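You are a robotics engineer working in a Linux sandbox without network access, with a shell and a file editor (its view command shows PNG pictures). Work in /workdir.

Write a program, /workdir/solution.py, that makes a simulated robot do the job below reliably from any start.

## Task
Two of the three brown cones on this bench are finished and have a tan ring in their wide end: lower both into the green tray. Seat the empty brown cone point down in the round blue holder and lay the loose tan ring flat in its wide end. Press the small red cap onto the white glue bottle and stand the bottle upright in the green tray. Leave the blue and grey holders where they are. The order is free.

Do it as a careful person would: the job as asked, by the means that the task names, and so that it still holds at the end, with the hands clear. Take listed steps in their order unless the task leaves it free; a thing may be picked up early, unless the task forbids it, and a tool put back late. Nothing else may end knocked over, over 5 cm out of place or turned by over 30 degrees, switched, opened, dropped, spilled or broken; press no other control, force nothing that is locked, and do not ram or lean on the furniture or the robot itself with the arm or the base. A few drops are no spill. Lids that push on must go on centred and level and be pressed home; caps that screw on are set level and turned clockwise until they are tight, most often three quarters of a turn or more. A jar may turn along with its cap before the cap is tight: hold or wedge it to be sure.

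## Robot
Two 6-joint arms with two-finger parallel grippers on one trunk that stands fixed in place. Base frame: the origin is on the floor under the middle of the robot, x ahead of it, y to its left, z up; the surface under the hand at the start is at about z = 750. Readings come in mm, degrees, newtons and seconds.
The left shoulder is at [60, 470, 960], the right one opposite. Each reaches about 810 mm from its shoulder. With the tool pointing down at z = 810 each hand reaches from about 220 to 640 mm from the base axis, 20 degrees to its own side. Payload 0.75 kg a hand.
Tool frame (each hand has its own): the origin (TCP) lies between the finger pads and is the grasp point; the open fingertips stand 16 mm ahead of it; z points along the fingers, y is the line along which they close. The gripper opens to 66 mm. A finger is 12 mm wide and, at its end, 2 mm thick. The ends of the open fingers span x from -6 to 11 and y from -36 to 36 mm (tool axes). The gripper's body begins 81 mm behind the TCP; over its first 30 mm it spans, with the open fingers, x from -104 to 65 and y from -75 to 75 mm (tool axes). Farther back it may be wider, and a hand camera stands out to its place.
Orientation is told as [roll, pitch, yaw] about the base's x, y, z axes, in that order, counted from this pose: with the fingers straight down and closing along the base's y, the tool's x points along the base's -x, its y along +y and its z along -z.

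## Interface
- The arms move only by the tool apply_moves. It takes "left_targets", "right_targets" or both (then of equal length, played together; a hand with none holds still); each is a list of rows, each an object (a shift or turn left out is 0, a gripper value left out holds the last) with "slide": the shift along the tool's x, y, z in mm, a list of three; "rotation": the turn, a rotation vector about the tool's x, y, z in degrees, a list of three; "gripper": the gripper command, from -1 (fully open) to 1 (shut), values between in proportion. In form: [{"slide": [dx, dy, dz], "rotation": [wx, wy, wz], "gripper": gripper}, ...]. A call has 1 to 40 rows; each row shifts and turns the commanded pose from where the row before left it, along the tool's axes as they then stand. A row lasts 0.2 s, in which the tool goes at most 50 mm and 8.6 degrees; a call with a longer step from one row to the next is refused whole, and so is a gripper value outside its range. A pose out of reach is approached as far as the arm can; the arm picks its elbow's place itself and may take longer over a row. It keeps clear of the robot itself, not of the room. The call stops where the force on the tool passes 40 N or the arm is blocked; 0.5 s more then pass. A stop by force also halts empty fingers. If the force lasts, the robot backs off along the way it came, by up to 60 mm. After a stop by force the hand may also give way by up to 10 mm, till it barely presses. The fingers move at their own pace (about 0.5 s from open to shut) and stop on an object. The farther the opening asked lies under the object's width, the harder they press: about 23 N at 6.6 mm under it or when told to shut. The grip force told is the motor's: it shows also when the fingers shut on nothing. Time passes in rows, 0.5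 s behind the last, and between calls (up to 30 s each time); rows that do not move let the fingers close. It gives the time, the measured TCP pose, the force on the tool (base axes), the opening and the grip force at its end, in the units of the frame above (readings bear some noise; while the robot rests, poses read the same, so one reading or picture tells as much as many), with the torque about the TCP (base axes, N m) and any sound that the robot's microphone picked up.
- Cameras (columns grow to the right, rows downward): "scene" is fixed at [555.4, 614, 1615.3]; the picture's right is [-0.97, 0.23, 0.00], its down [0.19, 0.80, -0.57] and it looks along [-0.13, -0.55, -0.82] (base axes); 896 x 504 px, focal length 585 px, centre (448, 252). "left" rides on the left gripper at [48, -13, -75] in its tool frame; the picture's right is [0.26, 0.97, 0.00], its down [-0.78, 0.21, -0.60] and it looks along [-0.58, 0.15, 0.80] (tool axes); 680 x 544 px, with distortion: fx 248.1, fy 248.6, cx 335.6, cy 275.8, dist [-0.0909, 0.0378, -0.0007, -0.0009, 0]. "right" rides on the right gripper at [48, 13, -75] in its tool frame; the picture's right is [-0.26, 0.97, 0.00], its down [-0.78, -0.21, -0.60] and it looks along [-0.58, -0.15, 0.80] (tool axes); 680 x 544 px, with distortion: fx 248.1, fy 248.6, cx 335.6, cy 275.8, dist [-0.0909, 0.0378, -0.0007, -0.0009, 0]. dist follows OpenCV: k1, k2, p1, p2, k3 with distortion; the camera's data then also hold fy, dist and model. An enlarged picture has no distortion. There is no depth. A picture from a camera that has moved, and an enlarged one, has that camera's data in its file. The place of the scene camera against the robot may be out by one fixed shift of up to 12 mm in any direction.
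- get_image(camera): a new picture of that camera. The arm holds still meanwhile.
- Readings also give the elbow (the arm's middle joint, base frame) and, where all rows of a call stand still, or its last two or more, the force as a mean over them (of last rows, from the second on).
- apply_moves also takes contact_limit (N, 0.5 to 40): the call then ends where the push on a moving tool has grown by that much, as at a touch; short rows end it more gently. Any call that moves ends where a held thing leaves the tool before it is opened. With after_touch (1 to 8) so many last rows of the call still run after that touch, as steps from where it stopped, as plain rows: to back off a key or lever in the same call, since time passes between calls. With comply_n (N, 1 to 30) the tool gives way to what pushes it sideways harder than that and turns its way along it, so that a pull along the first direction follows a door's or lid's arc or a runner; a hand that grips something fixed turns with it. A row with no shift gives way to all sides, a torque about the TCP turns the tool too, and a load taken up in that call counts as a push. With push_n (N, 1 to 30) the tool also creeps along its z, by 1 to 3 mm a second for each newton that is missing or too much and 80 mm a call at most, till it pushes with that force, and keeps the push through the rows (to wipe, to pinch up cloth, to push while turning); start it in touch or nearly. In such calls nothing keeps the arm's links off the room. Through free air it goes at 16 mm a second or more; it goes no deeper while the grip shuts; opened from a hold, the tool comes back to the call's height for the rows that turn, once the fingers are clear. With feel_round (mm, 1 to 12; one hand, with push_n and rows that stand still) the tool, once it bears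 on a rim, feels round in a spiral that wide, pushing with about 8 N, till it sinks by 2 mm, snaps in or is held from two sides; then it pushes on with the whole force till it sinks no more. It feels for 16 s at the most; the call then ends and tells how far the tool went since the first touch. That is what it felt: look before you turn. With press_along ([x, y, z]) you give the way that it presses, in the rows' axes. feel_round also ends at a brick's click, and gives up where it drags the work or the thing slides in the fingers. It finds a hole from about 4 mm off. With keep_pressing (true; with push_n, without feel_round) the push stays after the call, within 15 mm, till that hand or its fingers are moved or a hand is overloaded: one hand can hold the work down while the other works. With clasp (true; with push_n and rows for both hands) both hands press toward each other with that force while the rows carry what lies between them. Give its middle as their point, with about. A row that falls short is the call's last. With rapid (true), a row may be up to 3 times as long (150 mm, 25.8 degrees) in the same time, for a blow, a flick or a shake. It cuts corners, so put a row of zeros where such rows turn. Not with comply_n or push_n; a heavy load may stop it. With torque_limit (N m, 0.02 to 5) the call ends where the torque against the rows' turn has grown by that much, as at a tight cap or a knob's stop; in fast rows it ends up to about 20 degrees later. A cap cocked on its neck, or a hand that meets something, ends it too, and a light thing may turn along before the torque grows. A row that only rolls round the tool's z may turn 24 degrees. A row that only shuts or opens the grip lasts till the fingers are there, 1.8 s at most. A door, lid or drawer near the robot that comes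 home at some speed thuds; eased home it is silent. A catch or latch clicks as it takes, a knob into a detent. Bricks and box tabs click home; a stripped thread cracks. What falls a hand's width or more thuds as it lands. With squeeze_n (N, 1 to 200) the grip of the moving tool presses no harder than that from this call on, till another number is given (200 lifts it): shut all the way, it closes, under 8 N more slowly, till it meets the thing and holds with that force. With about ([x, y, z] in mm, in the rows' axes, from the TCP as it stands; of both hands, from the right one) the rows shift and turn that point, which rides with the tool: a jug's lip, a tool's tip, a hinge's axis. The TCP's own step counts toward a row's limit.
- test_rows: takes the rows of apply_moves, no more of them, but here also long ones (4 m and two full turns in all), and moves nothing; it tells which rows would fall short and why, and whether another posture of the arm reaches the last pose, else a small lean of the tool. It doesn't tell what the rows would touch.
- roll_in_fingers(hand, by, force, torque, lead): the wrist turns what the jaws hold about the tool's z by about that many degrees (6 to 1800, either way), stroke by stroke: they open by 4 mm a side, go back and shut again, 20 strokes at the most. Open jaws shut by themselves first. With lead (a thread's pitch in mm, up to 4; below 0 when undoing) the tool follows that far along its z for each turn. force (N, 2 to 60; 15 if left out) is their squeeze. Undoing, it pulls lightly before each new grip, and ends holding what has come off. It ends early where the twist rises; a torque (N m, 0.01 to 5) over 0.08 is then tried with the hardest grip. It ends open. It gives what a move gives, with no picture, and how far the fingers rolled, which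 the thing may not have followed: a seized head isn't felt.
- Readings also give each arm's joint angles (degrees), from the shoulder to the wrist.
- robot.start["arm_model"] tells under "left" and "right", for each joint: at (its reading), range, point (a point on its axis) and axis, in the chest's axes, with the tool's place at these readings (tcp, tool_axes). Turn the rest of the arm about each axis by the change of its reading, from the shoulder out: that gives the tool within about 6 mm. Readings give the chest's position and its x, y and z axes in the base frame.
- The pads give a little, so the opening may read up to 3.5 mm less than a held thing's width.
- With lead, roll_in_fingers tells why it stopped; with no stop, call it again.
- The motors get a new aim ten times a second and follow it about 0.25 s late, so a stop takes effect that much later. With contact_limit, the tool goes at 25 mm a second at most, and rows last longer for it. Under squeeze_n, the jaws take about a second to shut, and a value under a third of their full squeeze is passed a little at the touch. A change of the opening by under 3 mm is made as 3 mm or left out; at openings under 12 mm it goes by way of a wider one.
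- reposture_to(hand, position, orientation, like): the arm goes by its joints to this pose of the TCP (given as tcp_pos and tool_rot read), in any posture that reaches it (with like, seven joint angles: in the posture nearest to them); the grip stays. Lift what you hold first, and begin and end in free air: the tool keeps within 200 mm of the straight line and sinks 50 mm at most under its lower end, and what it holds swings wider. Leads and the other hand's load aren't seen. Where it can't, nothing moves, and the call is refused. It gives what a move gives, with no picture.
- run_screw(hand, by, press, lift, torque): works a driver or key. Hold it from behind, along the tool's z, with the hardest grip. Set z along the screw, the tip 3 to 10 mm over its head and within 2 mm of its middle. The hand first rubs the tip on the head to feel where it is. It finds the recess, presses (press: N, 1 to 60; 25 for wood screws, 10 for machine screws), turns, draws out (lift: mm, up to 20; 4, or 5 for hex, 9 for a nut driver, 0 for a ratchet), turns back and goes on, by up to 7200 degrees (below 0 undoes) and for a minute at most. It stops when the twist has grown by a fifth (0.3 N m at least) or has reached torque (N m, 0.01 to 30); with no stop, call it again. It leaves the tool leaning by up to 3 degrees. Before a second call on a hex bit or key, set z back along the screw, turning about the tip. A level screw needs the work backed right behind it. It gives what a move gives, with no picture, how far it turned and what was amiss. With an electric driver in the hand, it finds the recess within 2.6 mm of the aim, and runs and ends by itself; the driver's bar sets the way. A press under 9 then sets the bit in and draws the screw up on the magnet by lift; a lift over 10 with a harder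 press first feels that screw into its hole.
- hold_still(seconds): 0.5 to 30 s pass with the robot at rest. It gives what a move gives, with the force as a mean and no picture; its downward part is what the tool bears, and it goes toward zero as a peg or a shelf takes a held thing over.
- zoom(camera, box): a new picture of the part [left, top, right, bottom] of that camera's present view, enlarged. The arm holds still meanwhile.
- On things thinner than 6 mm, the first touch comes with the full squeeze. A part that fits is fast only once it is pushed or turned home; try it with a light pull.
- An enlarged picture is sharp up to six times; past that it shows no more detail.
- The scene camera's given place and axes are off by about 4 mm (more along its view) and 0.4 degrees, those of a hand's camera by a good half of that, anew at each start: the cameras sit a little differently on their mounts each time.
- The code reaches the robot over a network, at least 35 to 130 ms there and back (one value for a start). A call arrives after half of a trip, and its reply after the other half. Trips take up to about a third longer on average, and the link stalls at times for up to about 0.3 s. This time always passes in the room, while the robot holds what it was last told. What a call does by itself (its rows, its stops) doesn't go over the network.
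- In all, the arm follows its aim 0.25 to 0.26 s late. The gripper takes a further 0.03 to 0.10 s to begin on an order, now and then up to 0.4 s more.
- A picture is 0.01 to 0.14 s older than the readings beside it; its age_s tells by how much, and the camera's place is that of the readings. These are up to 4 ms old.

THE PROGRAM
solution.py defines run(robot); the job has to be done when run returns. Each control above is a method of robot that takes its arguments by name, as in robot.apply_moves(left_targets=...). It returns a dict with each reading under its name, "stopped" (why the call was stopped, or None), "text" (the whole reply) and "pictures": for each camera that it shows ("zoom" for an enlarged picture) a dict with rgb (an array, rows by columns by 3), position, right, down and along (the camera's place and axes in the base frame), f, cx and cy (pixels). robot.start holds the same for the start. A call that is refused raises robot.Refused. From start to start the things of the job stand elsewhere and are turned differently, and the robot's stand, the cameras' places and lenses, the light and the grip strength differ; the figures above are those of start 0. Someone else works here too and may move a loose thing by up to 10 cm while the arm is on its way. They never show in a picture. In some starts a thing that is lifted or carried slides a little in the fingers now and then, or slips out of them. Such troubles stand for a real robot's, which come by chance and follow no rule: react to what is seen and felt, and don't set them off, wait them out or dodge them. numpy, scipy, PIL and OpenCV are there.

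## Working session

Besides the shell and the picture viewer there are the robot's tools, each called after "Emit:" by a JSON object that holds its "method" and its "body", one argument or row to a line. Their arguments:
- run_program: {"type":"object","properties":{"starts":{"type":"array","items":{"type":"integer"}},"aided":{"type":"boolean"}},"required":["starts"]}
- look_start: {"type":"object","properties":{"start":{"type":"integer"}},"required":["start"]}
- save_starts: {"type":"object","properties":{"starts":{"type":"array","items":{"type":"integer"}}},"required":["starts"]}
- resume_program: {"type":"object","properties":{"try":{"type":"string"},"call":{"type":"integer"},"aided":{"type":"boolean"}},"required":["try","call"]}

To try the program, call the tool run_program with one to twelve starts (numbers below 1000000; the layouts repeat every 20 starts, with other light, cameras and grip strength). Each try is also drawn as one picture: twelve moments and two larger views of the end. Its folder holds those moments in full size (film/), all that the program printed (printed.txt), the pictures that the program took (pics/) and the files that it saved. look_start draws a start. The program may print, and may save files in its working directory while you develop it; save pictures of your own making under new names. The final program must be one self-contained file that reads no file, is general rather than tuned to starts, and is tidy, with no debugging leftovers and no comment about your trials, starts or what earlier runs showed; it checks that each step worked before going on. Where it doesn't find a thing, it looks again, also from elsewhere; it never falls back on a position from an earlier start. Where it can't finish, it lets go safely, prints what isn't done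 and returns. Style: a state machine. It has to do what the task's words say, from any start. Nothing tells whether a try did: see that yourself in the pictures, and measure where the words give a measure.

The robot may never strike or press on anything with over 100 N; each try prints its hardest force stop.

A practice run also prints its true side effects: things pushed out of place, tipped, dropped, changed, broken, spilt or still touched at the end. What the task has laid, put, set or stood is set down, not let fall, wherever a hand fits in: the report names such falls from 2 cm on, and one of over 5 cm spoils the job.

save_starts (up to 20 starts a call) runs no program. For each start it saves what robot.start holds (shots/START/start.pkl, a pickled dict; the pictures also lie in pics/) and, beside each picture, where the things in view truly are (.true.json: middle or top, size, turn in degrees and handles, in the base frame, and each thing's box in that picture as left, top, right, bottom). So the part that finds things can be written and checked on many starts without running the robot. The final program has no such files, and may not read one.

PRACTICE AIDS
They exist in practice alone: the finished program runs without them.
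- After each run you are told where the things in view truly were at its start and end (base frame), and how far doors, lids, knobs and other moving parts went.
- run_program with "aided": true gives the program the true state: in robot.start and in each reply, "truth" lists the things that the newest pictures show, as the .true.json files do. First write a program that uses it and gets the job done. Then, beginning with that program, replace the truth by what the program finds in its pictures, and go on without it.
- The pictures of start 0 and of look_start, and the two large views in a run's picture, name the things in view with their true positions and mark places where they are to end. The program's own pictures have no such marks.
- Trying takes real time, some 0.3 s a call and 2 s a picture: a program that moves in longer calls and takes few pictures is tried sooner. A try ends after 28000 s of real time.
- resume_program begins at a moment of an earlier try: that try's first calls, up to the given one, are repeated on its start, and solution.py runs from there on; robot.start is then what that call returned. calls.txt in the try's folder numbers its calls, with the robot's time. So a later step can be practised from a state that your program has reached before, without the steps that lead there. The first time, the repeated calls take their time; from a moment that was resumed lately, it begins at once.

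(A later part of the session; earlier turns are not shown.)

View /workdir/runs/040_start115/film.png

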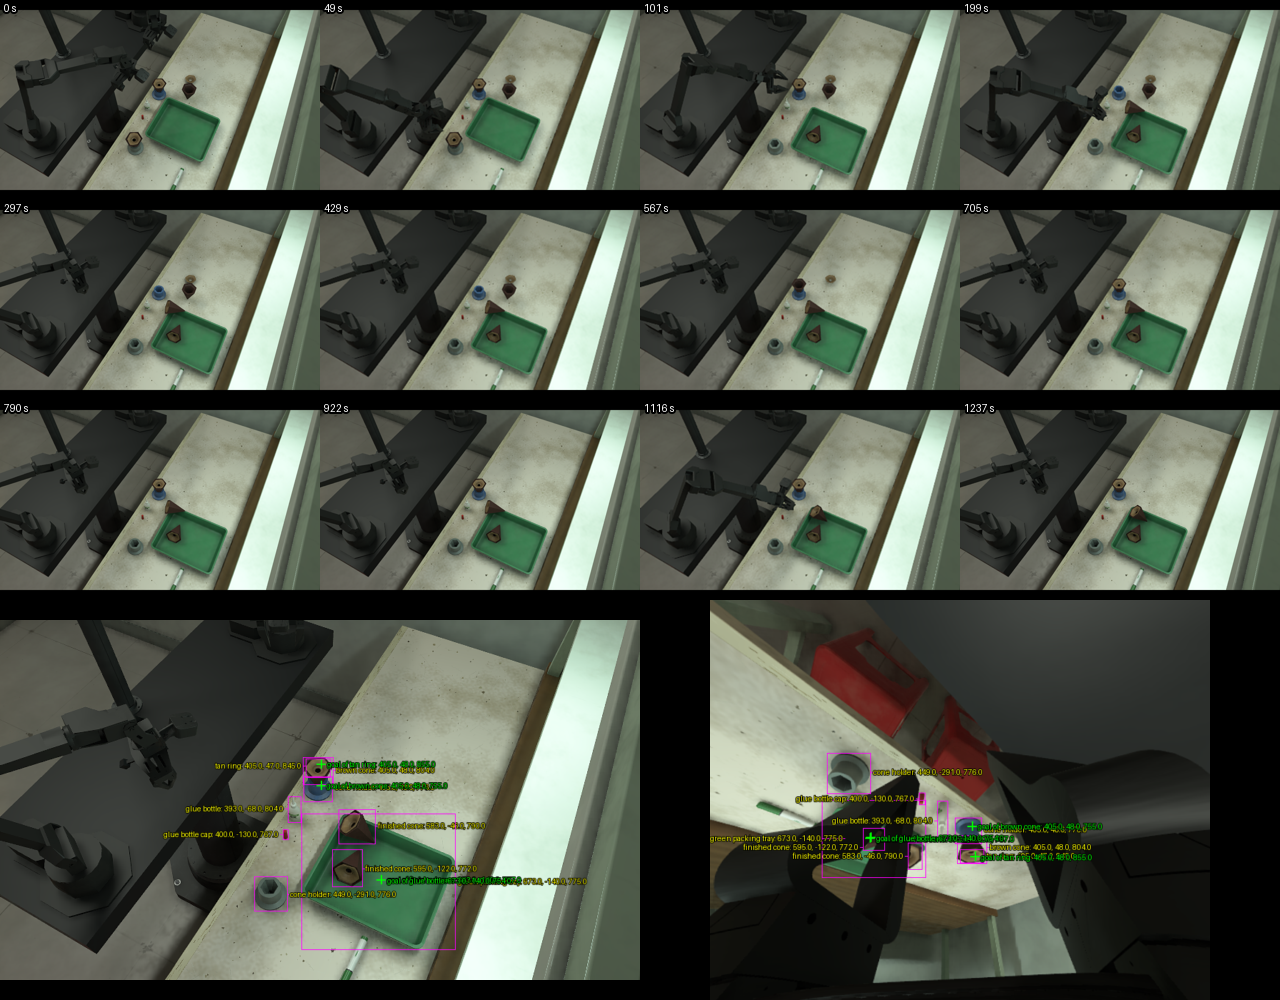

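```bash
cd /workdir; cat src/d_arm.py
```

```text
# ---------------------------------------------------------------- arms
# Joints: waist, shoulder, elbow, forearm roll, wrist pitch, wrist roll.

SHOULDER = np.array([60.0, 470.0, 0.0])
UPPER_ARM = np.array([59.55, 0.0, 300.0])
FOREARM = 300.0
HAND = 199.8
FULLY_OPEN = 66.0
LOWEST_JOINTS = np.array([-110, -80, 42, -165, -98, -166])
HIGHEST_JOINTS = np.array([110, 63, 165, 165, 118, 166])
SINGULAR_PITCH = 12.0
STIFFNESS = np.array([2.0, 2.35, 2.6, 0.9, 0.6, 0.3])  # N m for each degree by which a joint trails
ARM_SLACK = np.array([1.5, 1.0, 1.0, 3.0, 3.0, 3.0, 5.0, 5.0, 4.0])
ARM_DRIFT = np.array([0.1, 0.08, 0.08, 0.3, 0.25, 0.3, 0.3, 0.3, 0.3])
MOUNT_SLACK = np.array([3.0, 3.0, 3.0, 0.25, 0.25, 0.25])


class Trouble(Exception):
    """A step did not go as planned."""


class OutOfReach(Trouble):
    """The arm has no usable posture for a pose."""


def links(shoulder, q):
    """The poses of upper arm, forearm, wrist and tool."""
    upper = pose(shoulder, rot_z(q[0]) @ rot_y(q[1]))
    fore = upper @ pose(UPPER_ARM, rot_y(q[2]))
    wrist = fore @ pose(FOREARM * UP, rot_z(q[3]) @ rot_y(q[4]))
    return upper, fore, wrist, wrist @ pose(HAND * UP, rot_z(q[5]))


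def joint_levers(shoulder, q):
    """The nudge about the base's origin that a degree of each joint gives the tool."""
    upper, fore, wrist, _ = links(shoulder, q)
    axes = np.array([UP, upper[:3, 1], fore[:3, 1], fore[:3, 2], wrist[:3, 1], wrist[:3, 2]])
    points = np.array([link[:3, 3] for link in (upper, upper, fore, wrist, wrist, wrist)])
    return np.c_[np.radians(np.cross(points, axes)), axes].T


def solutions(shoulder, T):
    """Joints for the tool poses, for both signs of the wrist pitch; NaN where out of reach."""
    way = T[..., :3, 3] - HAND * T[..., :3, 2] - shoulder
    out, length = np.hypot(way[..., 0], way[..., 1]), np.linalg.norm(UPPER_ARM)
    cosine = ((way ** 2).sum(-1) - length ** 2 - FOREARM ** 2) / (2 * length * FOREARM)
    bend = np.arccos(np.where(np.abs(cosine) < 1, cosine, np.nan))
    lean = np.arctan2(out, way[..., 2]) - np.arctan2(FOREARM * np.sin(bend), length + FOREARM * np.cos(bend))
    crank = np.arctan2(UPPER_ARM[0], UPPER_ARM[2])
    arm = np.degrees([np.arctan2(way[..., 1], way[..., 0]), lean - crank, bend + crank])
    W = rot_y(-arm[1] - arm[2]) @ rot_z(-arm[0]) @ T[..., :3, :3]
    return np.array([np.stack([*arm, *np.degrees([np.arctan2(k * W[..., 1, 2], k * W[..., 0, 2]),
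                                                  k * np.arccos(np.clip(W[..., 2, 2], -1, 1)),
                                                  np.arctan2(k * W[..., 2, 1], -k * W[..., 2, 0])])], -1)
                     for k in (1, -1)])


def row(A, B):
    """The row of apply_moves that leads from pose A to pose B."""
    step = inverse(A) @ B
    return {"slide": step[:3, 3].tolist(), "rotation": to_rotvec(step[:3, :3]).tolist()}


class Arm:
    """One arm. q holds the joints as read; T is the true tool pose, as far as pictures tell it."""

    def __init__(self, robot, side, belief, sounds):
        self.robot, self.side, self.belief, self.sounds = robot, side, belief, sounds
        self.outward = 1 if side == "left" else -1
        self.signs = np.array([-self.outward, 1, 1, -self.outward, 1, -self.outward])
        self.shoulder = robot.start["chest position"] + self.outward * SHOULDER * [self.outward, 1, 1]
        self.errors = np.zeros(9)
        self.extra_lead = np.zeros((3, 6))
        self.q, self.held, self.in_step = None, None, False
        belief.restart(self, ARM_SLACK)
        self.note(robot.start)
        self.command = self.q + self.lead(self.q, 0)
        self.mount = inverse(self.read(self.q)) @ camera_pose(robot.start["pictures"][side])
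        self.camera = Body(self.mount, self)
        belief.restart(self.camera, MOUNT_SLACK)

    def read(self, q):
        return links(self.shoulder, q)[3]

    def true(self, q):
        return shifted(self.read(q + self.errors[:6]), self.errors[6:])

    def solve(self, T):
        """The joint readings at which the tool is truly at the poses, for both wrist postures."""
        return solutions(self.shoulder, shifted(T, -self.errors[6:])) - self.errors[:6]

    def nearest(self, T, q):
        options = self.solve(T)
        options[:, 3::2] = q[3::2] + wrap(options[:, 3::2] - q[3::2])
        if np.isnan(options).any():
            raise OutOfReach("out of reach")
        return options[np.abs(options - q).sum(1).argmin()]

    def levers(self):
        return {self: np.c_[joint_levers(self.shoulder + self.errors[6:], self.q + self.errors[:6]), np.eye(6, 3)]}

    def correct(self, step):
        self.errors = self.errors + step
        self.T = self.true(self.q)

    def take_pose(self, T, q):
        """Adopts the joints near q that give the tool pose as read, which is finer than they are."""
        J = np.linalg.solve(lever(T[:3, 3]), joint_levers(self.shoulder, q)) * np.repeat([1, 3], 3)[:, None]
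        miss = difference(T, self.read(q)) * np.repeat([1, 3], 3)
        q = q + np.linalg.solve(J.T @ J + 0.05 * np.eye(6), J.T @ miss)
        if self.q is not None:
            self.belief.loosen(self, ARM_DRIFT * np.sqrt(min(np.abs(q - self.q).max() / 30, 2)))
        self.q, self.T = q, self.true(q)

    def note(self, reply):
        R = Rotation.from_euler("xyz", reply[f"{self.side}_tool_rot"], degrees=True).as_matrix()
        joints = np.delete(reply[f"{self.side}_joint angles"], 2) * self.signs
        self.take_pose(pose(reply[f"{self.side}_tcp_pos"], R @ FINGERS_DOWN), joints)
        self.opening = reply[f"{self.side}_opening"]

    def blades(self, opening=None):
        half = (self.opening if opening is None else opening) / 2
        return [Thing("finger", BLADES[side], pose([0, side * half, 0]), self) for side in (1, -1)]

    def behind_blades(self, opening=None):
        half = (self.opening if opening is None else opening) / 2
        return [Thing("knuckle", KNUCKLES[side], pose([0, side * half, 0]), self) for side in (1, -1)] \
            + [Thing("palm", PALM, np.eye(4), self)]

    def hand(self, opening=None):
        return self.blades(opening) + self.behind_blades(opening) + [Thing("wrist", WRIST, np.eye(4), self)]

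    def whole(self):
        upper, fore = links(self.shoulder, self.q)[:2]
        return self.hand() + [Thing("link", LINK, T) for T in (upper @ pose(UPPER_ARM * [0.4, 0, 0]), fore)]

    def lead(self, q, way):
        """How far the command must lie ahead of each joint to move it that way, or to hold it (0)."""
        upper, fore, wrist, tool = (link[:3, 3] @ level(q[0]) / 300 for link in links(np.zeros(3), q))
        on_shoulder = 0.45 * fore + 0.4 * wrist + 0.15 * tool - upper
        on_elbow = 0.65 * wrist + 0.35 * tool - fore
        sag = np.array([0, 1.08 * on_shoulder, 0.4 * on_elbow, 0, 0, 0])
        friction = np.array([0.18, 0.55 + 0.6 * abs(on_shoulder), 0.5, 0.2, 0.35, 0.22])
        return way * friction - sag + self.extra_lead[way, np.arange(6)]

    def call(self, control, **arguments):
        try:
            reply = control(**arguments)
        except self.robot.Refused as refusal:
            raise Trouble(f"refused: {refusal}") from refusal
        self.note(reply)
        self.sounds += re.findall(r"\b(snap|pop)\b", reply["text"])
        if reply["stopped"] or np.abs(self.q - self.command).max() > 15:
            self.command, self.in_step = self.q + self.lead(self.q, 0), False
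            raise Trouble(f"stopped: {reply['stopped'] or 'fell short'}")
        return reply

    def send(self, commands, pace):
        """Moves the command through these joint values, at most pace mm a row."""
        rows, ends = [], []
        previous = self.command
        for command in commands:
            mm, degrees = np.linalg.norm(difference(self.read(command), self.read(previous)).reshape(2, 3), axis=1)
            n = int(max(mm / pace, degrees / 6, np.abs(command - previous).max() / 7)) + 1
            steps = np.linspace(previous, command, n + 1)
            rows += [row(self.read(a), self.read(b)) for a, b in zip(steps, steps[1:])]
            ends += list(steps[1:])
            previous = command
        for first in range(0, len(rows), 40):
            self.command = ends[:first + 40][-1]
            self.call(self.robot.apply_moves, **{f"{self.side}_targets": rows[first:first + 40]})

    def follow(self, path, learn=True):
        """Takes the joints along the path, one point a row, and leaves them at rest."""
        commands, previous = [], self.q
        total = np.abs(np.diff(np.vstack([self.q, path]), axis=0)).sum(0)
        way = np.zeros(6, int)
        for q in path:
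            before, way = way, (np.sign(q - previous) * (total > [0.05, 0.05, 0.07, 0.2, 0.15, 0.4])).astype(int)
            if (way != before)[:3].any():
                commands.append(previous + self.lead(previous, way))
            commands.append(q + self.lead(q, way))
            previous = q
        self.send(commands + commands[-1:] * 2 + [previous + self.lead(previous, 0)], 45)
        if learn:
            extra = self.extra_lead[way, np.arange(6)] + 0.5 * (previous - self.q) * np.abs(way)
            self.extra_lead[way, np.arange(6)] = np.clip(extra, -0.7, 0.7)

    def line(self, T, pace):
        """The joints on the straight way to the tool pose."""
        path = [self.q]
        for step in between(self.T, T, pace, 5):
            path.append(self.nearest(step, path[-1]))
        return np.array(path[1:])

    def swing(self, start, end, pace):
        """The joints on the straight way in joint space."""
        coarse = np.array([self.read(q)[:3, 3] for q in np.linspace(start, end, 7)])
        length = 6 * np.linalg.norm(np.diff(coarse, axis=0), axis=1).max()
        return np.linspace(start, end, int(max(length / pace, np.abs(end - start).max() / 6)) + 2)[1:]

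    def miss(self, T):
        """How far the fingertips are from where they would be at the tool pose."""
        tips = box((4,), (-20, 20), (10,))
        return np.linalg.norm(apply(T, tips) - apply(self.T, tips), axis=1).max()

    def move(self, T, pace=20, tolerance=np.inf):
        """Goes straight to the tool pose and corrects itself until it is within the tolerance."""
        self.follow(self.line(T, pace))
        for _ in range(4):
            if self.miss(T) <= tolerance:
                break
            self.follow(self.line(T, pace))
        return self.miss(T)

    def probe(self, T):
        """Goes gently down to the tool pose without insisting. Returns how far above it the tool stays."""
        self.follow(self.line(T, 4), learn=False)
        return self.T[2, 3] - T[2, 3]

    def press(self, T, force, until):
        """Presses straight down towards the tool pose, ever harder until told or up to this force.

        The soft joints would make the tool skid sideways, so each joint is given its own share of
        the load, and what the tool still strays from the vertical through T is corrected.
        """
        correction = np.zeros(6)
        for load in np.arange(3, force + 1, 3):
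            q = self.nearest(shifted(T, (self.T[2, 3] - T[2, 3]) * UP), self.q)
            correction += 0.6 * (q - self.q)
            J = np.linalg.solve(lever(T[:3, 3]), joint_levers(self.shoulder, q))
            unloaded, share = q + self.lead(q, 0) + correction, -load * np.degrees(J[2]) / 1000 / STIFFNESS
            self.send([unloaded + share] * 2, 10)
            if until() or self.T[2, 3] < T[2, 3] - 10:
                break
        self.send([unloaded + share / 3] * 2, 10)

    def reposture(self, q):
        command, before = q + self.lead(q, 0), self.command
        T, self.command = self.read(command), command
        try:
            self.call(self.robot.reposture_to, hand=self.side, position=T[:3, 3].tolist(),
                      orientation=Rotation.from_matrix(T[:3, :3] @ FINGERS_DOWN).as_euler("xyz", degrees=True).tolist(),
                      like=np.insert(command * self.signs, 2, 0).tolist())
        except Trouble:
            self.command = before if self.command is command else self.command
            raise
        self.in_step = True

    def grip(self, opening):
        value = float(np.clip(1 - 2 * opening / FULLY_OPEN, -1, 1))
        self.call(self.robot.apply_moves, **{f"{self.side}_targets": [{"gripper": value}, {}]})
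```

```bash
cd /workdir; cat src/e_world.py
```

```text
# ---------------------------------------------------------------- what is on the bench

BENCH_LOW, BENCH_HIGH = np.array([280.0, -560.0]), np.array([800.0, 560.0])
SCENE_SLACK = np.array([8.0, 8.0, 8.0, 0.4, 0.4, 0.4])
RESTING_SLACK = np.array([8.0, 8.0, 0.3, 0.3, 0.3, 10.0])
LEANING_SLACK = np.array([8.0, 8.0, 1.5, 6.0, 6.0, 10.0])
JOSTLE_SLACK = np.array([2.0, 2.0, 0.0, 0.0, 0.0, 0.5])
GRIP_SLACK = np.array([1.5, 0.6, 1.5, 2.0, 3.0, 2.0])
CREEP_SLACK = np.array([2.0, 0.2, 2.0, 0.7, 3.0, 0.7])
SLIDE_SLACK = np.array([6.0, 0.5, 6.0, 3.0, 12.0, 3.0])
STRAY = 150.0
SURELY_FALLEN = 0.62
CONE_SEAT = 4.0
RING_SEAT = 83.0
CAP_SEAT = 79.0
PERCHES = {"ring": ("empty cone", RING_SEAT, [2.0, 2.0, 3.0, 6.0, 6.0, 6.0]),
           "cap": ("bottle", CAP_SEAT, [0.5, 0.5, 1.5, 1.0, 1.0, 1.0])}
LYING_COST = 8.0
FINGER_TIP = np.array([4.0, 0.0, 16.3])


def resting(shape, R, turns):
    """The shape lying on the level with these axes, its middle over the origin, at each turn."""
    T = pose(-R @ shape.centre, R)
    return list(pose(R=rot_z(np.array(turns))) @ shifted(T, -apply(T, shape.points)[:, 2].min() * UP))


def grips(headings, dips, height, depth, cost):
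    """Tool poses with the fingertips that deep past a point on the z axis, each with its cost."""
    return [(pose(height * UP - aim(heading, dip) @ (FINGER_TIP - depth * UP), aim(heading, dip)), cost(heading, dip))
            for heading in headings for dip in dips]


def grips_astride(shape, R, waist, opening, depths):
    """Grips round the waist of the shape as it lies with these axes along x, its middle at the origin.

    The hand may be rolled about the shape's axis, with a depth given for each roll, and twisted, by
    which the closing fingers will turn the thing. It is shifted so that the open blades clear
    both thing and ground.
    """
    points = (np.vstack([part.skin(2) for part in shape.parts]) - waist * UP) @ R.T
    tips = box((0, 9), (-opening / 2, opening / 2), (FINGER_TIP[2],))
    headings = [end + twist for end in (0, 180) for twist in range(-48, 49, 12)]
    found = []
    for roll in {side * roll for roll in depths for side in (1, -1)}:
        for T, twist in grips(headings, range(30, 151, 10), 0, depths[abs(roll)], lambda h, _: abs(wrap(h, 180))):
            T = pose(R=from_rotvec(roll * R[:, 2])) @ T
            x, y, z = apply(inverse(T), points).T
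            y = y[np.abs(x - FINGER_TIP[0]) < np.where(z < FINGER_TIP[2], 10 - 0.3 * z, 0)]
            spare = (opening - np.ptp(y)) / 2
            uphill = np.sign(T[2, 1]) * max(spare - 5, 0) if roll else 0
            T = T @ pose([0, (y.max() + y.min()) / 2 + uphill, 0])
            if spare > 2.5 and apply(T, tips)[:, 2].min() > points[:, 2].min() + 1:
                cost = LYING_COST + twist / 8 + abs(roll) / 30 + 2 * max(6 - spare, 0)
                found.append((shifted(T, R @ (waist * UP - shape.centre)), cost))
    return found


def grips_on_rim():
    """Grips on a finished cone's rim, one fingertip outside it and the other in the funnel of its ring."""
    found = []
    for flat, lean, twist, flip in itertools.product(range(30, 360, 60), (-10, 0, 10), range(-30, 31, 15), (90, 270)):
        R = rot_z(flat) @ rot_y(RIM_SLANT + lean) @ FINGERS_DOWN @ rot_z(flip) @ rot_y(twist)
        tips = rot_z(flat) @ ([29.5, 0, CONE.height] - 10 * rot_y(RIM_SLANT) @ UP)
        found.append((pose(tips - R @ FINGER_TIP, R), LYING_COST + 6 + abs(twist) / 8 + abs(lean) / 5))
    return found


ALL_ROUND, SIXTH, FLATS = range(0, 360, 15), range(0, 60, 20), range(0, 360, 60)
CONE_DEPTHS = {14: 16, 19: 13, 24: 10, 29: 7, 35: 2}  # for each dip, as deep as the open fingers allow
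RIM_SLANT = 32.0
UPRIGHT, OVER = np.eye(3), rot_x(180)
CONE_LYING, CAP_LYING, BOTTLE_LYING = rot_y(71.5) @ rot_z(-30), rot_y(92.4), rot_y(90) @ rot_z(90)

# A way to hold a thing: its grips, the opening for them and the widths that the fingers may close on; how far
# off the hand pauses and how high it lifts at first; whether the thing's axis comes between the fingers.
Hold = collections.namedtuple("Hold", "grips opening widths standoff lift astride", defaults=[True])
CONE_HOLD = Hold([(shifted(T, depth * np.sin(np.radians(dip)) * UP), cost) for dip, depth in CONE_DEPTHS.items()
                  for T, cost in grips(FLATS, [dip], 55.5, depth, lambda _, dip: (dip - 19) ** 2 / 50)],
                 FULLY_OPEN, (34, 63), 75, 60)
LYING_CONE_HOLD = CONE_HOLD._replace(grips=grips_astride(CONE, CONE_LYING, 53, FULLY_OPEN, {0: 10, 18: 5, 30: 1.7}))
UPENDED_CONE_HOLD = CONE_HOLD._replace(grips=[
    (pose(R=OVER) @ T, cost) for T, cost in grips(FLATS, range(30, 151, 10), -48, 8, lambda *_: LYING_COST)])
RIM_HOLD = Hold(grips_on_rim(), 30, (8, 23), 55, 60, astride=False)
RING_HOLD = Hold(grips(FLATS, range(50, 131, 10), 14.7, 8, lambda _, dip: abs(dip - 90) / 10),
                 FULLY_OPEN, (52, 62), 55, 40)
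# A ring that has lodged on its cone's rim leaves no room for a grip: the shut fingertips go into its hole.
LODGED_RING_HOLD = RING_HOLD._replace(grips=grips(ALL_ROUND, (80, 90, 100), 0, 1, lambda _, dip: abs(dip - 90) / 10),
                                      opening=0)
CAP_HOLD = Hold(grips(ALL_ROUND, (50, 60, 70, 80, 90, 105), 23, 8, lambda _, dip: abs(dip - 80) / 15),
                36, (5, 15), 60, 40)
LYING_CAP_HOLD = CAP_HOLD._replace(grips=grips_astride(CAP, CAP_LYING, 19, CAP_HOLD.opening, {0: 2.5}))
BOTTLE_HOLD = Hold(grips(ALL_ROUND, (30, 45, 60, 75, 90, 140), 67.5, 4, lambda _, dip: abs(dip - 60) / 15),
                   42, (9, 24), 75, 40)
LYING_BOTTLE_HOLD = BOTTLE_HOLD._replace(
    grips=grips_astride(BOTTLE, BOTTLE_LYING, 70, BOTTLE_HOLD.opening, {0: 5, 15: 4, 30: 3}))

# How a kind of thing rests, as it should and after a fall; the fit that counts as finding it; its holds.
Kind = collections.namedtuple("Kind", "shape usual fallen sure standing lying upended", defaults=[()] * 3)
FALLEN_CONES = resting(CONE, CONE_LYING, ALL_ROUND) + resting(CONE, OVER, SIXTH)
EMPTY_CONE = Kind(CONE, resting(CONE, UPRIGHT, SIXTH), FALLEN_CONES, 0.55, [CONE_HOLD], [LYING_CONE_HOLD])
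FINISHED_CONE = EMPTY_CONE._replace(lying=[LYING_CONE_HOLD, RIM_HOLD], upended=[UPENDED_CONE_HOLD])
KINDS = {
    "tray": Kind(TRAY, resting(TRAY, UPRIGHT, range(0, 180, 10)), [], 0.4),
    "blue holder": Kind(BLUE_HOLDER, [np.eye(4)], [], 0.5),
    "grey holder": Kind(GREY_HOLDER, [np.eye(4)], [], 0.5),
    "first cone": FINISHED_CONE,
    "second cone": FINISHED_CONE,
    "empty cone": EMPTY_CONE,
    "ring": Kind(RING, resting(RING, UPRIGHT, SIXTH), resting(RING, OVER, SIXTH), 0.6, [RING_HOLD]),
    "cap": Kind(CAP, [np.eye(4)], resting(CAP, CAP_LYING, ALL_ROUND), 0.72, [CAP_HOLD], [LYING_CAP_HOLD]),
    "bottle": Kind(BOTTLE, resting(BOTTLE, UPRIGHT, range(0, 180, 45)), resting(BOTTLE, BOTTLE_LYING, ALL_ROUND), 0.55,
                   [BOTTLE_HOLD], [LYING_BOTTLE_HOLD]),
}


def holds_on(thing):
    """The holds that suit the thing as it rests."""
    kind = KINDS[thing.name]
    if thing.shape is RING and isinstance(thing.carrier, Thing):
        return [LODGED_RING_HOLD]
    return kind.lying if thing.lying else kind.standing if tilt(thing.T) < 90 else kind.upended


class World:
    """The things found so far, and the cameras that keep them up to date."""

    def __init__(self, robot):
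        self.robot, self.belief, self.things, self.sounds = robot, Belief(), {}, []
        self.arms = {side: Arm(robot, side, self.belief, self.sounds) for side in ("left", "right")}
        self.scene = Body(camera_pose(robot.start["pictures"]["scene"]))
        self.belief.restart(self.scene, SCENE_SLACK)
        self.white = {name: bench_colour(picture["rgb"]) for name, picture in robot.start["pictures"].items()}
        self.viewpoints = set()
        self.overview = self.view("scene", robot.start["pictures"]["scene"])

    def view(self, name, picture=None):
        picture = picture or self.robot.get_image(camera=name)["pictures"][name]
        own = self.arms.get(name)
        camera = own.camera if own else self.scene
        blinds = [part for arm in self.arms.values()
                  for part in (arm.blades() + arm.behind_blades() if arm is own else arm.whole())]
        eye = camera.position
        viewpoint = next((earlier for earlier in self.viewpoints if np.linalg.norm(earlier - eye) < 80), tuple(eye))
        self.viewpoints.add(viewpoint)
        return View(picture, camera, self.white[name], blinds, viewpoint)

    def zoom(self, point, span):
        """The scene camera's view of about span mm around the point."""
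        whole = self.overview
        size = whole.size * np.clip(span / whole.pixel(point) / whole.size[1], 1 / 6, 1)
        corner = np.clip(whole.project(point)[0] - size / 2, 0, whole.size - size)
        frame = np.r_[corner, corner + size].astype(int).tolist()
        return self.view("scene", self.robot.zoom(camera="scene", box=frame)["pictures"]["zoom"])

    def snapped(self):
        """Whether the cap was heard to snap on and has not popped off since."""
        return self.sounds[-1:] == ["snap"]

    def in_tray(self, thing):
        tray = self.things.get("tray", thing)
        return tray is not thing and (np.abs(apply(inverse(tray.T), thing.middle)[:2]) < TRAY_FLOOR[:2]).all()

    def holder_of(self, thing):
        """The holder that the thing stands in, if any."""
        holders = [t for t in self.things.values() if t.shape in HOLDERS]
        if thing.shape is CONE and tilt(thing.T) < 30:
            return next((t for t in holders if np.linalg.norm((t.position - thing.middle)[:2]) < 20), None)
        return None

    def seated(self, cone):
        """Whether a cone in a holder is down in its six-sided socket, rather than lodged askew."""
        return cone.position[2] - self.holder_of(cone).position[2] < CONE_SEAT + 3.5

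    def riders(self, thing):
        return [t for t in self.things.values() if t.carrier is thing]

    def put(self, thing):
        """Enters the thing as resting on the bench, in the tray or in a holder."""
        holder = self.holder_of(thing)
        floor = BENCH_Z + (CONE_SEAT if holder else TRAY_FLOOR[2] * self.in_tray(thing))
        thing.ride(None)
        thing.local = shifted(thing.T, (floor - apply(thing.T, thing.shape.points)[:, 2].min()) * UP)
        self.things[thing.name] = thing
        play = [0, 0, 5 if thing.handled else 1, 1.5, 1.5, 0] if holder else 0
        self.belief.restart(thing, np.maximum(LEANING_SLACK if thing.may_lean else RESTING_SLACK, play))

    def jostle(self, thing):
        """Allows for a thing having been pushed a little by the work."""
        if thing and thing.carrier is None:
            self.belief.loosen(thing, JOSTLE_SLACK)

    def settle(self, thing):
        """Enters a thing that was let go as having come to rest in the nearest way."""
        T, middle = thing.T, thing.middle
        if tilt(T) < 30:
            rest = pose(R=rot_z(bearing(T[:3, 0])))
        else:
            rest = max(KINDS[thing.name].fallen, key=lambda rest: rest[:3, 2] @ T[:3, 2])
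        thing.carrier, thing.local = None, shifted(rest, middle - apply(rest, thing.centre))
        self.put(thing)

    def perch(self, thing, local=None):
        """Enters the ring as lying in its cone, or the cap as sitting on the bottle."""
        host, height, slack = PERCHES[thing.name]
        thing.carrier, thing.local = self.things[host], pose(height * UP) if local is None else local
        self.things[thing.name] = thing
        self.belief.restart(thing, slack)

    def apart_from(self, thing):
        return [t for t in self.things.values() if thing not in (t, t.carrier)]

    def free_spots(self, thing):
        """Spots on the bench, no nearer its edge than the holders, and a cost for what is on or beside each."""
        edge = min((t.position[0] for t in self.things.values() if t.shape in HOLDERS), default=BENCH_LOW[0] + 120)
        spots = box(edge + np.arange(15, 250, 35), range(-420, 421, 35), (BENCH_Z,))
        others = np.vstack([apply(t.T, t.shape.cloud) for t in self.apart_from(thing)])
        gaps = cKDTree(others[:, :2]).query(spots[:, :2])[0]
        uv = self.overview.project(spots[:, None] + np.vstack([loop(radius, 0) for radius in (15, 35, 55)]))[0]
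        covered = (sample(self.overview.likeness("bench"), uv) < 0.3).mean(1)
        return spots[gaps > 45], (0.2 * np.maximum(85 - gaps, 0) + 60 * np.minimum(covered, 0.25))[gaps > 45]

    def follow_slide(self, view, thing):
        """Finds the held thing anew if looser fits, lower in the fingers, show that it has slid."""
        others, riders = self.apart_from(thing), self.riders(thing)
        down = -thing.carrier.T[2, :3] * [1, 0, 1]
        starts = [(0, CREEP_SLACK)] + [(drop, SLIDE_SLACK) for drop in (0, 10, 20, 30)]
        still, *slid = (try_out(view, Thing(thing.name, thing.shape, shifted(thing.local, drop * down), thing.carrier),
                                slack, others, riders, True) for drop, slack in starts)
        best = max(slid, key=merit)
        if merit(best) > max(merit(still) + 0.12, 0.35):
            thing.local = best.local
        self.belief.loosen(thing, CREEP_SLACK)

    def update(self, view):
        """Corrects everything by the view, leaving out what is not where it was thought to be."""
        for thing in self.things.values():
            thing.seen = thing.quality = 0.0
        things = [t for t in self.things.values() if view.covers(t)]
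        arm = view.camera.carrier
        fingers = [b for b in view.blinds if b.name == "finger" and b.carrier is arm and not arm.held]
        for _ in range(3):
            fit = Fit(self.belief, view, things + fingers, self.things.values())
            fit.search()
            fit.search()
            fit.refine()
            if not any(astray(t) for t in things):
                fit.keep()
                break
            fit.undo()
            things = [t for t in things if not astray(t)]
        for thing in self.things.values():
            if merit(thing) > 0.3:
                thing.witnesses[view.viewpoint] = max(merit(thing), thing.witnesses.get(view.viewpoint, 0))
            elif astray(thing) and thing.seen > 0.5 and (arm or view.viewpoint in thing.witnesses):
                thing.witnesses = {"against": -0.45}

    def candidates(self, view, thing, near):
        """Poses of the thing that fit the view, the likelier kinds first, each with a handicap."""
        kind, others = KINDS[thing.name], self.apart_from(thing)
        low, high = BENCH_LOW, BENCH_HIGH
        if near is not None:
            low, high = np.maximum(low, near[:2] - STRAY), np.minimum(high, near[:2] + STRAY)
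        disturbed = thing.handled or thing.name in self.things and thing.trust <= 0
        host, height, slack = PERCHES.get(thing.name, (None, 0, 0))
        if thing.handled and host in self.things and tilt(self.things[host].T) < 10:
            trial = Thing(thing.name, thing.shape, pose(height * UP), self.things[host])
            yield try_out(view, trial, 3 * np.array(slack), others, search=True), -0.1
        riders = [t for t in self.riders(thing) if t.shape is CAP and self.snapped()]
        for trial in detect(view, thing, riders, others, kind.usual, low, high):
            yield trial, 0.0
        for trial in detect(view, thing, riders, others, kind.fallen, low, high) if disturbed and kind.fallen else ():
            if merit(trial) > SURELY_FALLEN:
                yield trial, 0.05

    def find(self, view, name, near=None):
        """Looks for the thing in the view and adopts a find that clearly beats what was known."""
        if name == "cap" and self.snapped():
            return False
        kind = KINDS[name]
        thing = self.things.get(name) or Thing(name, kind.shape, np.eye(4))
        earlier = max(thing.witnesses.values(), default=0) if near is None else merit(thing) + 0.15
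        best, to_beat = None, max(kind.sure, merit(thing) + 0.15, earlier + 0.1)
        for trial, handicap in self.candidates(view, thing, near) if to_beat < 1 else ():
            if merit(trial) - handicap > to_beat and trial.seen > 0.35:
                best, to_beat = trial, merit(trial) - handicap
            if to_beat > 0.93:
                break
        if best is None:
            return False
        thing.local = pose(best.position, thing.T[:3, :3]) if thing.shape in HOLDERS else best.local
        thing.carrier, thing.tan_seen = best.carrier, []
        thing.witnesses = {view.viewpoint: merit(best)}
        if best.carrier:
            self.perch(thing, best.local)
        else:
            self.put(thing)
        fit = Fit(self.belief, view, [thing], self.things.values())
        fit.refine()
        fit.keep()
        return True

    def look(self, view, wanted=None):
        """Takes the view in. Returns the things that have turned up elsewhere in it."""
        arm = view.camera.carrier
        if arm and arm.held:
            self.follow_slide(view, arm.held)
        self.update(view)
        suspect = [t for t in self.things.values() if t.carrier is None and t.seen > 0.4 and t.shape is not TRAY
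                   and (t.trust < 0 or t is wanted and t.quality < KINDS[t.name].sure)]
        return [t for t in suspect if self.find(view, t.name, t.middle)]

    def note_tan(self, view, cone):
        """Notes how much tan the cone shows in its wide end, if the view can tell."""
        points = apply(cone.T, np.vstack([loop(radius, 88) for radius in (17, 21, 25)]))
        uv, inside = view.project(points)
        inside &= ~view.hidden(points, [t for t in self.things.values() if t.carrier is not cone] + view.blinds)
        if inside.mean() > 0.3 and merit(cone) > 0.3:
            cone.tan_seen.append(sample(view.likeness("tan"), uv[inside]).mean())

    def sort_cones(self, view):
        """Names the untouched cones after what their wide ends show; the one in the blue holder is the first."""
        cones = [t for t in self.things.values() if t.shape is CONE and not t.handled]
        for cone in cones:
            self.note_tan(view, cone)
        for cone in cones:
            del self.things[cone.name]

        def misfit(cone, name):
            in_blue = self.holder_of(cone) is self.things.get("blue holder", cone)
            tan = np.mean(cone.tan_seen or 0.55)
            return abs(tan - (name != "empty cone")) + 0.01 * (in_blue != (name == "first cone"))

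        free = [name for name, kind in KINDS.items() if kind.shape is CONE and name not in self.things]
        names = min(itertools.permutations(free, len(cones)), key=lambda names: sum(map(misfit, cones, names)))
        for cone, name in zip(cones, names):
            cone.name, self.things[name] = name, cone
```

```bash
cd /workdir; sed -n 60,82p runs/040_start115/calls.txt | cut -c1-420; grep -h '!!' runs/0[23]*/log.txt runs/040*/log.txt | sed -E 's/^ *!! [0-9]+ //; s/[0-9.]+/N/g' | cut -c1-200 | sort | uniq -c | sort -rn | head -30
```

```text
60 132.2 s apply_moves
61 132.3 s get_image
62 134.2 s apply_moves
63 135.8 s apply_moves
64 138.2 s apply_moves
65 138.3 s get_image
66 141.7 s apply_moves
67 144.1 s apply_moves
68 146.5 s apply_moves
69 148.9 s apply_moves
70 151.5 s apply_moves
71 152.9 s apply_moves
72 155.9 s apply_moves
73 156.0 s get_image
74 157.6 s apply_moves
75 166.2 s apply_moves
76 167.6 s apply_moves
77 167.7 s get_image
78 169.7 s apply_moves
79 171.5 s apply_moves
80 173.1 s apply_moves
81 174.7 s apply_moves
82 176.3 s apply_moves
     94 apply_moves None heard: snap snap
     16 apply_moves stopped in row N (left hand): the held thing left the tool; the commanded pose is now the measured one stopped in row N (left hand): the held thing left the tool; the commanded pose is now
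      9 apply_moves stopped in row N (right hand): the held thing left the tool; the commanded pose is now the measured one stopped in row N (right hand): the held thing left the tool; the commanded pose is n
      5 apply_moves None heard: thud thud
      3 apply_moves stopped in row N (right hand): the held thing left the tool; the commanded pose is now the measured one heard: thud / stopped in row N (right hand): the held thing left the tool; the comma
      2 apply_moves stopped in row N (right hand): the held thing left the tool; the commanded pose is now the measured one heard: thud, thud / stopped in row N (right hand): the held thing left the tool; the
      1 apply_moves stopped in row N (left hand): the held thing left the tool; the commanded pose is now the measured one heard: thud / stopped in row N (left hand): the held thing left the tool; the command
      1 apply_moves None right hand out of reach, approached as far as the arm can: row N (row N: the arm can't take that pose from this posture; short by N mm and N degrees) None
      1 apply_moves None heard: thud, thud, thud, thud thud, thud, thud, thud
```

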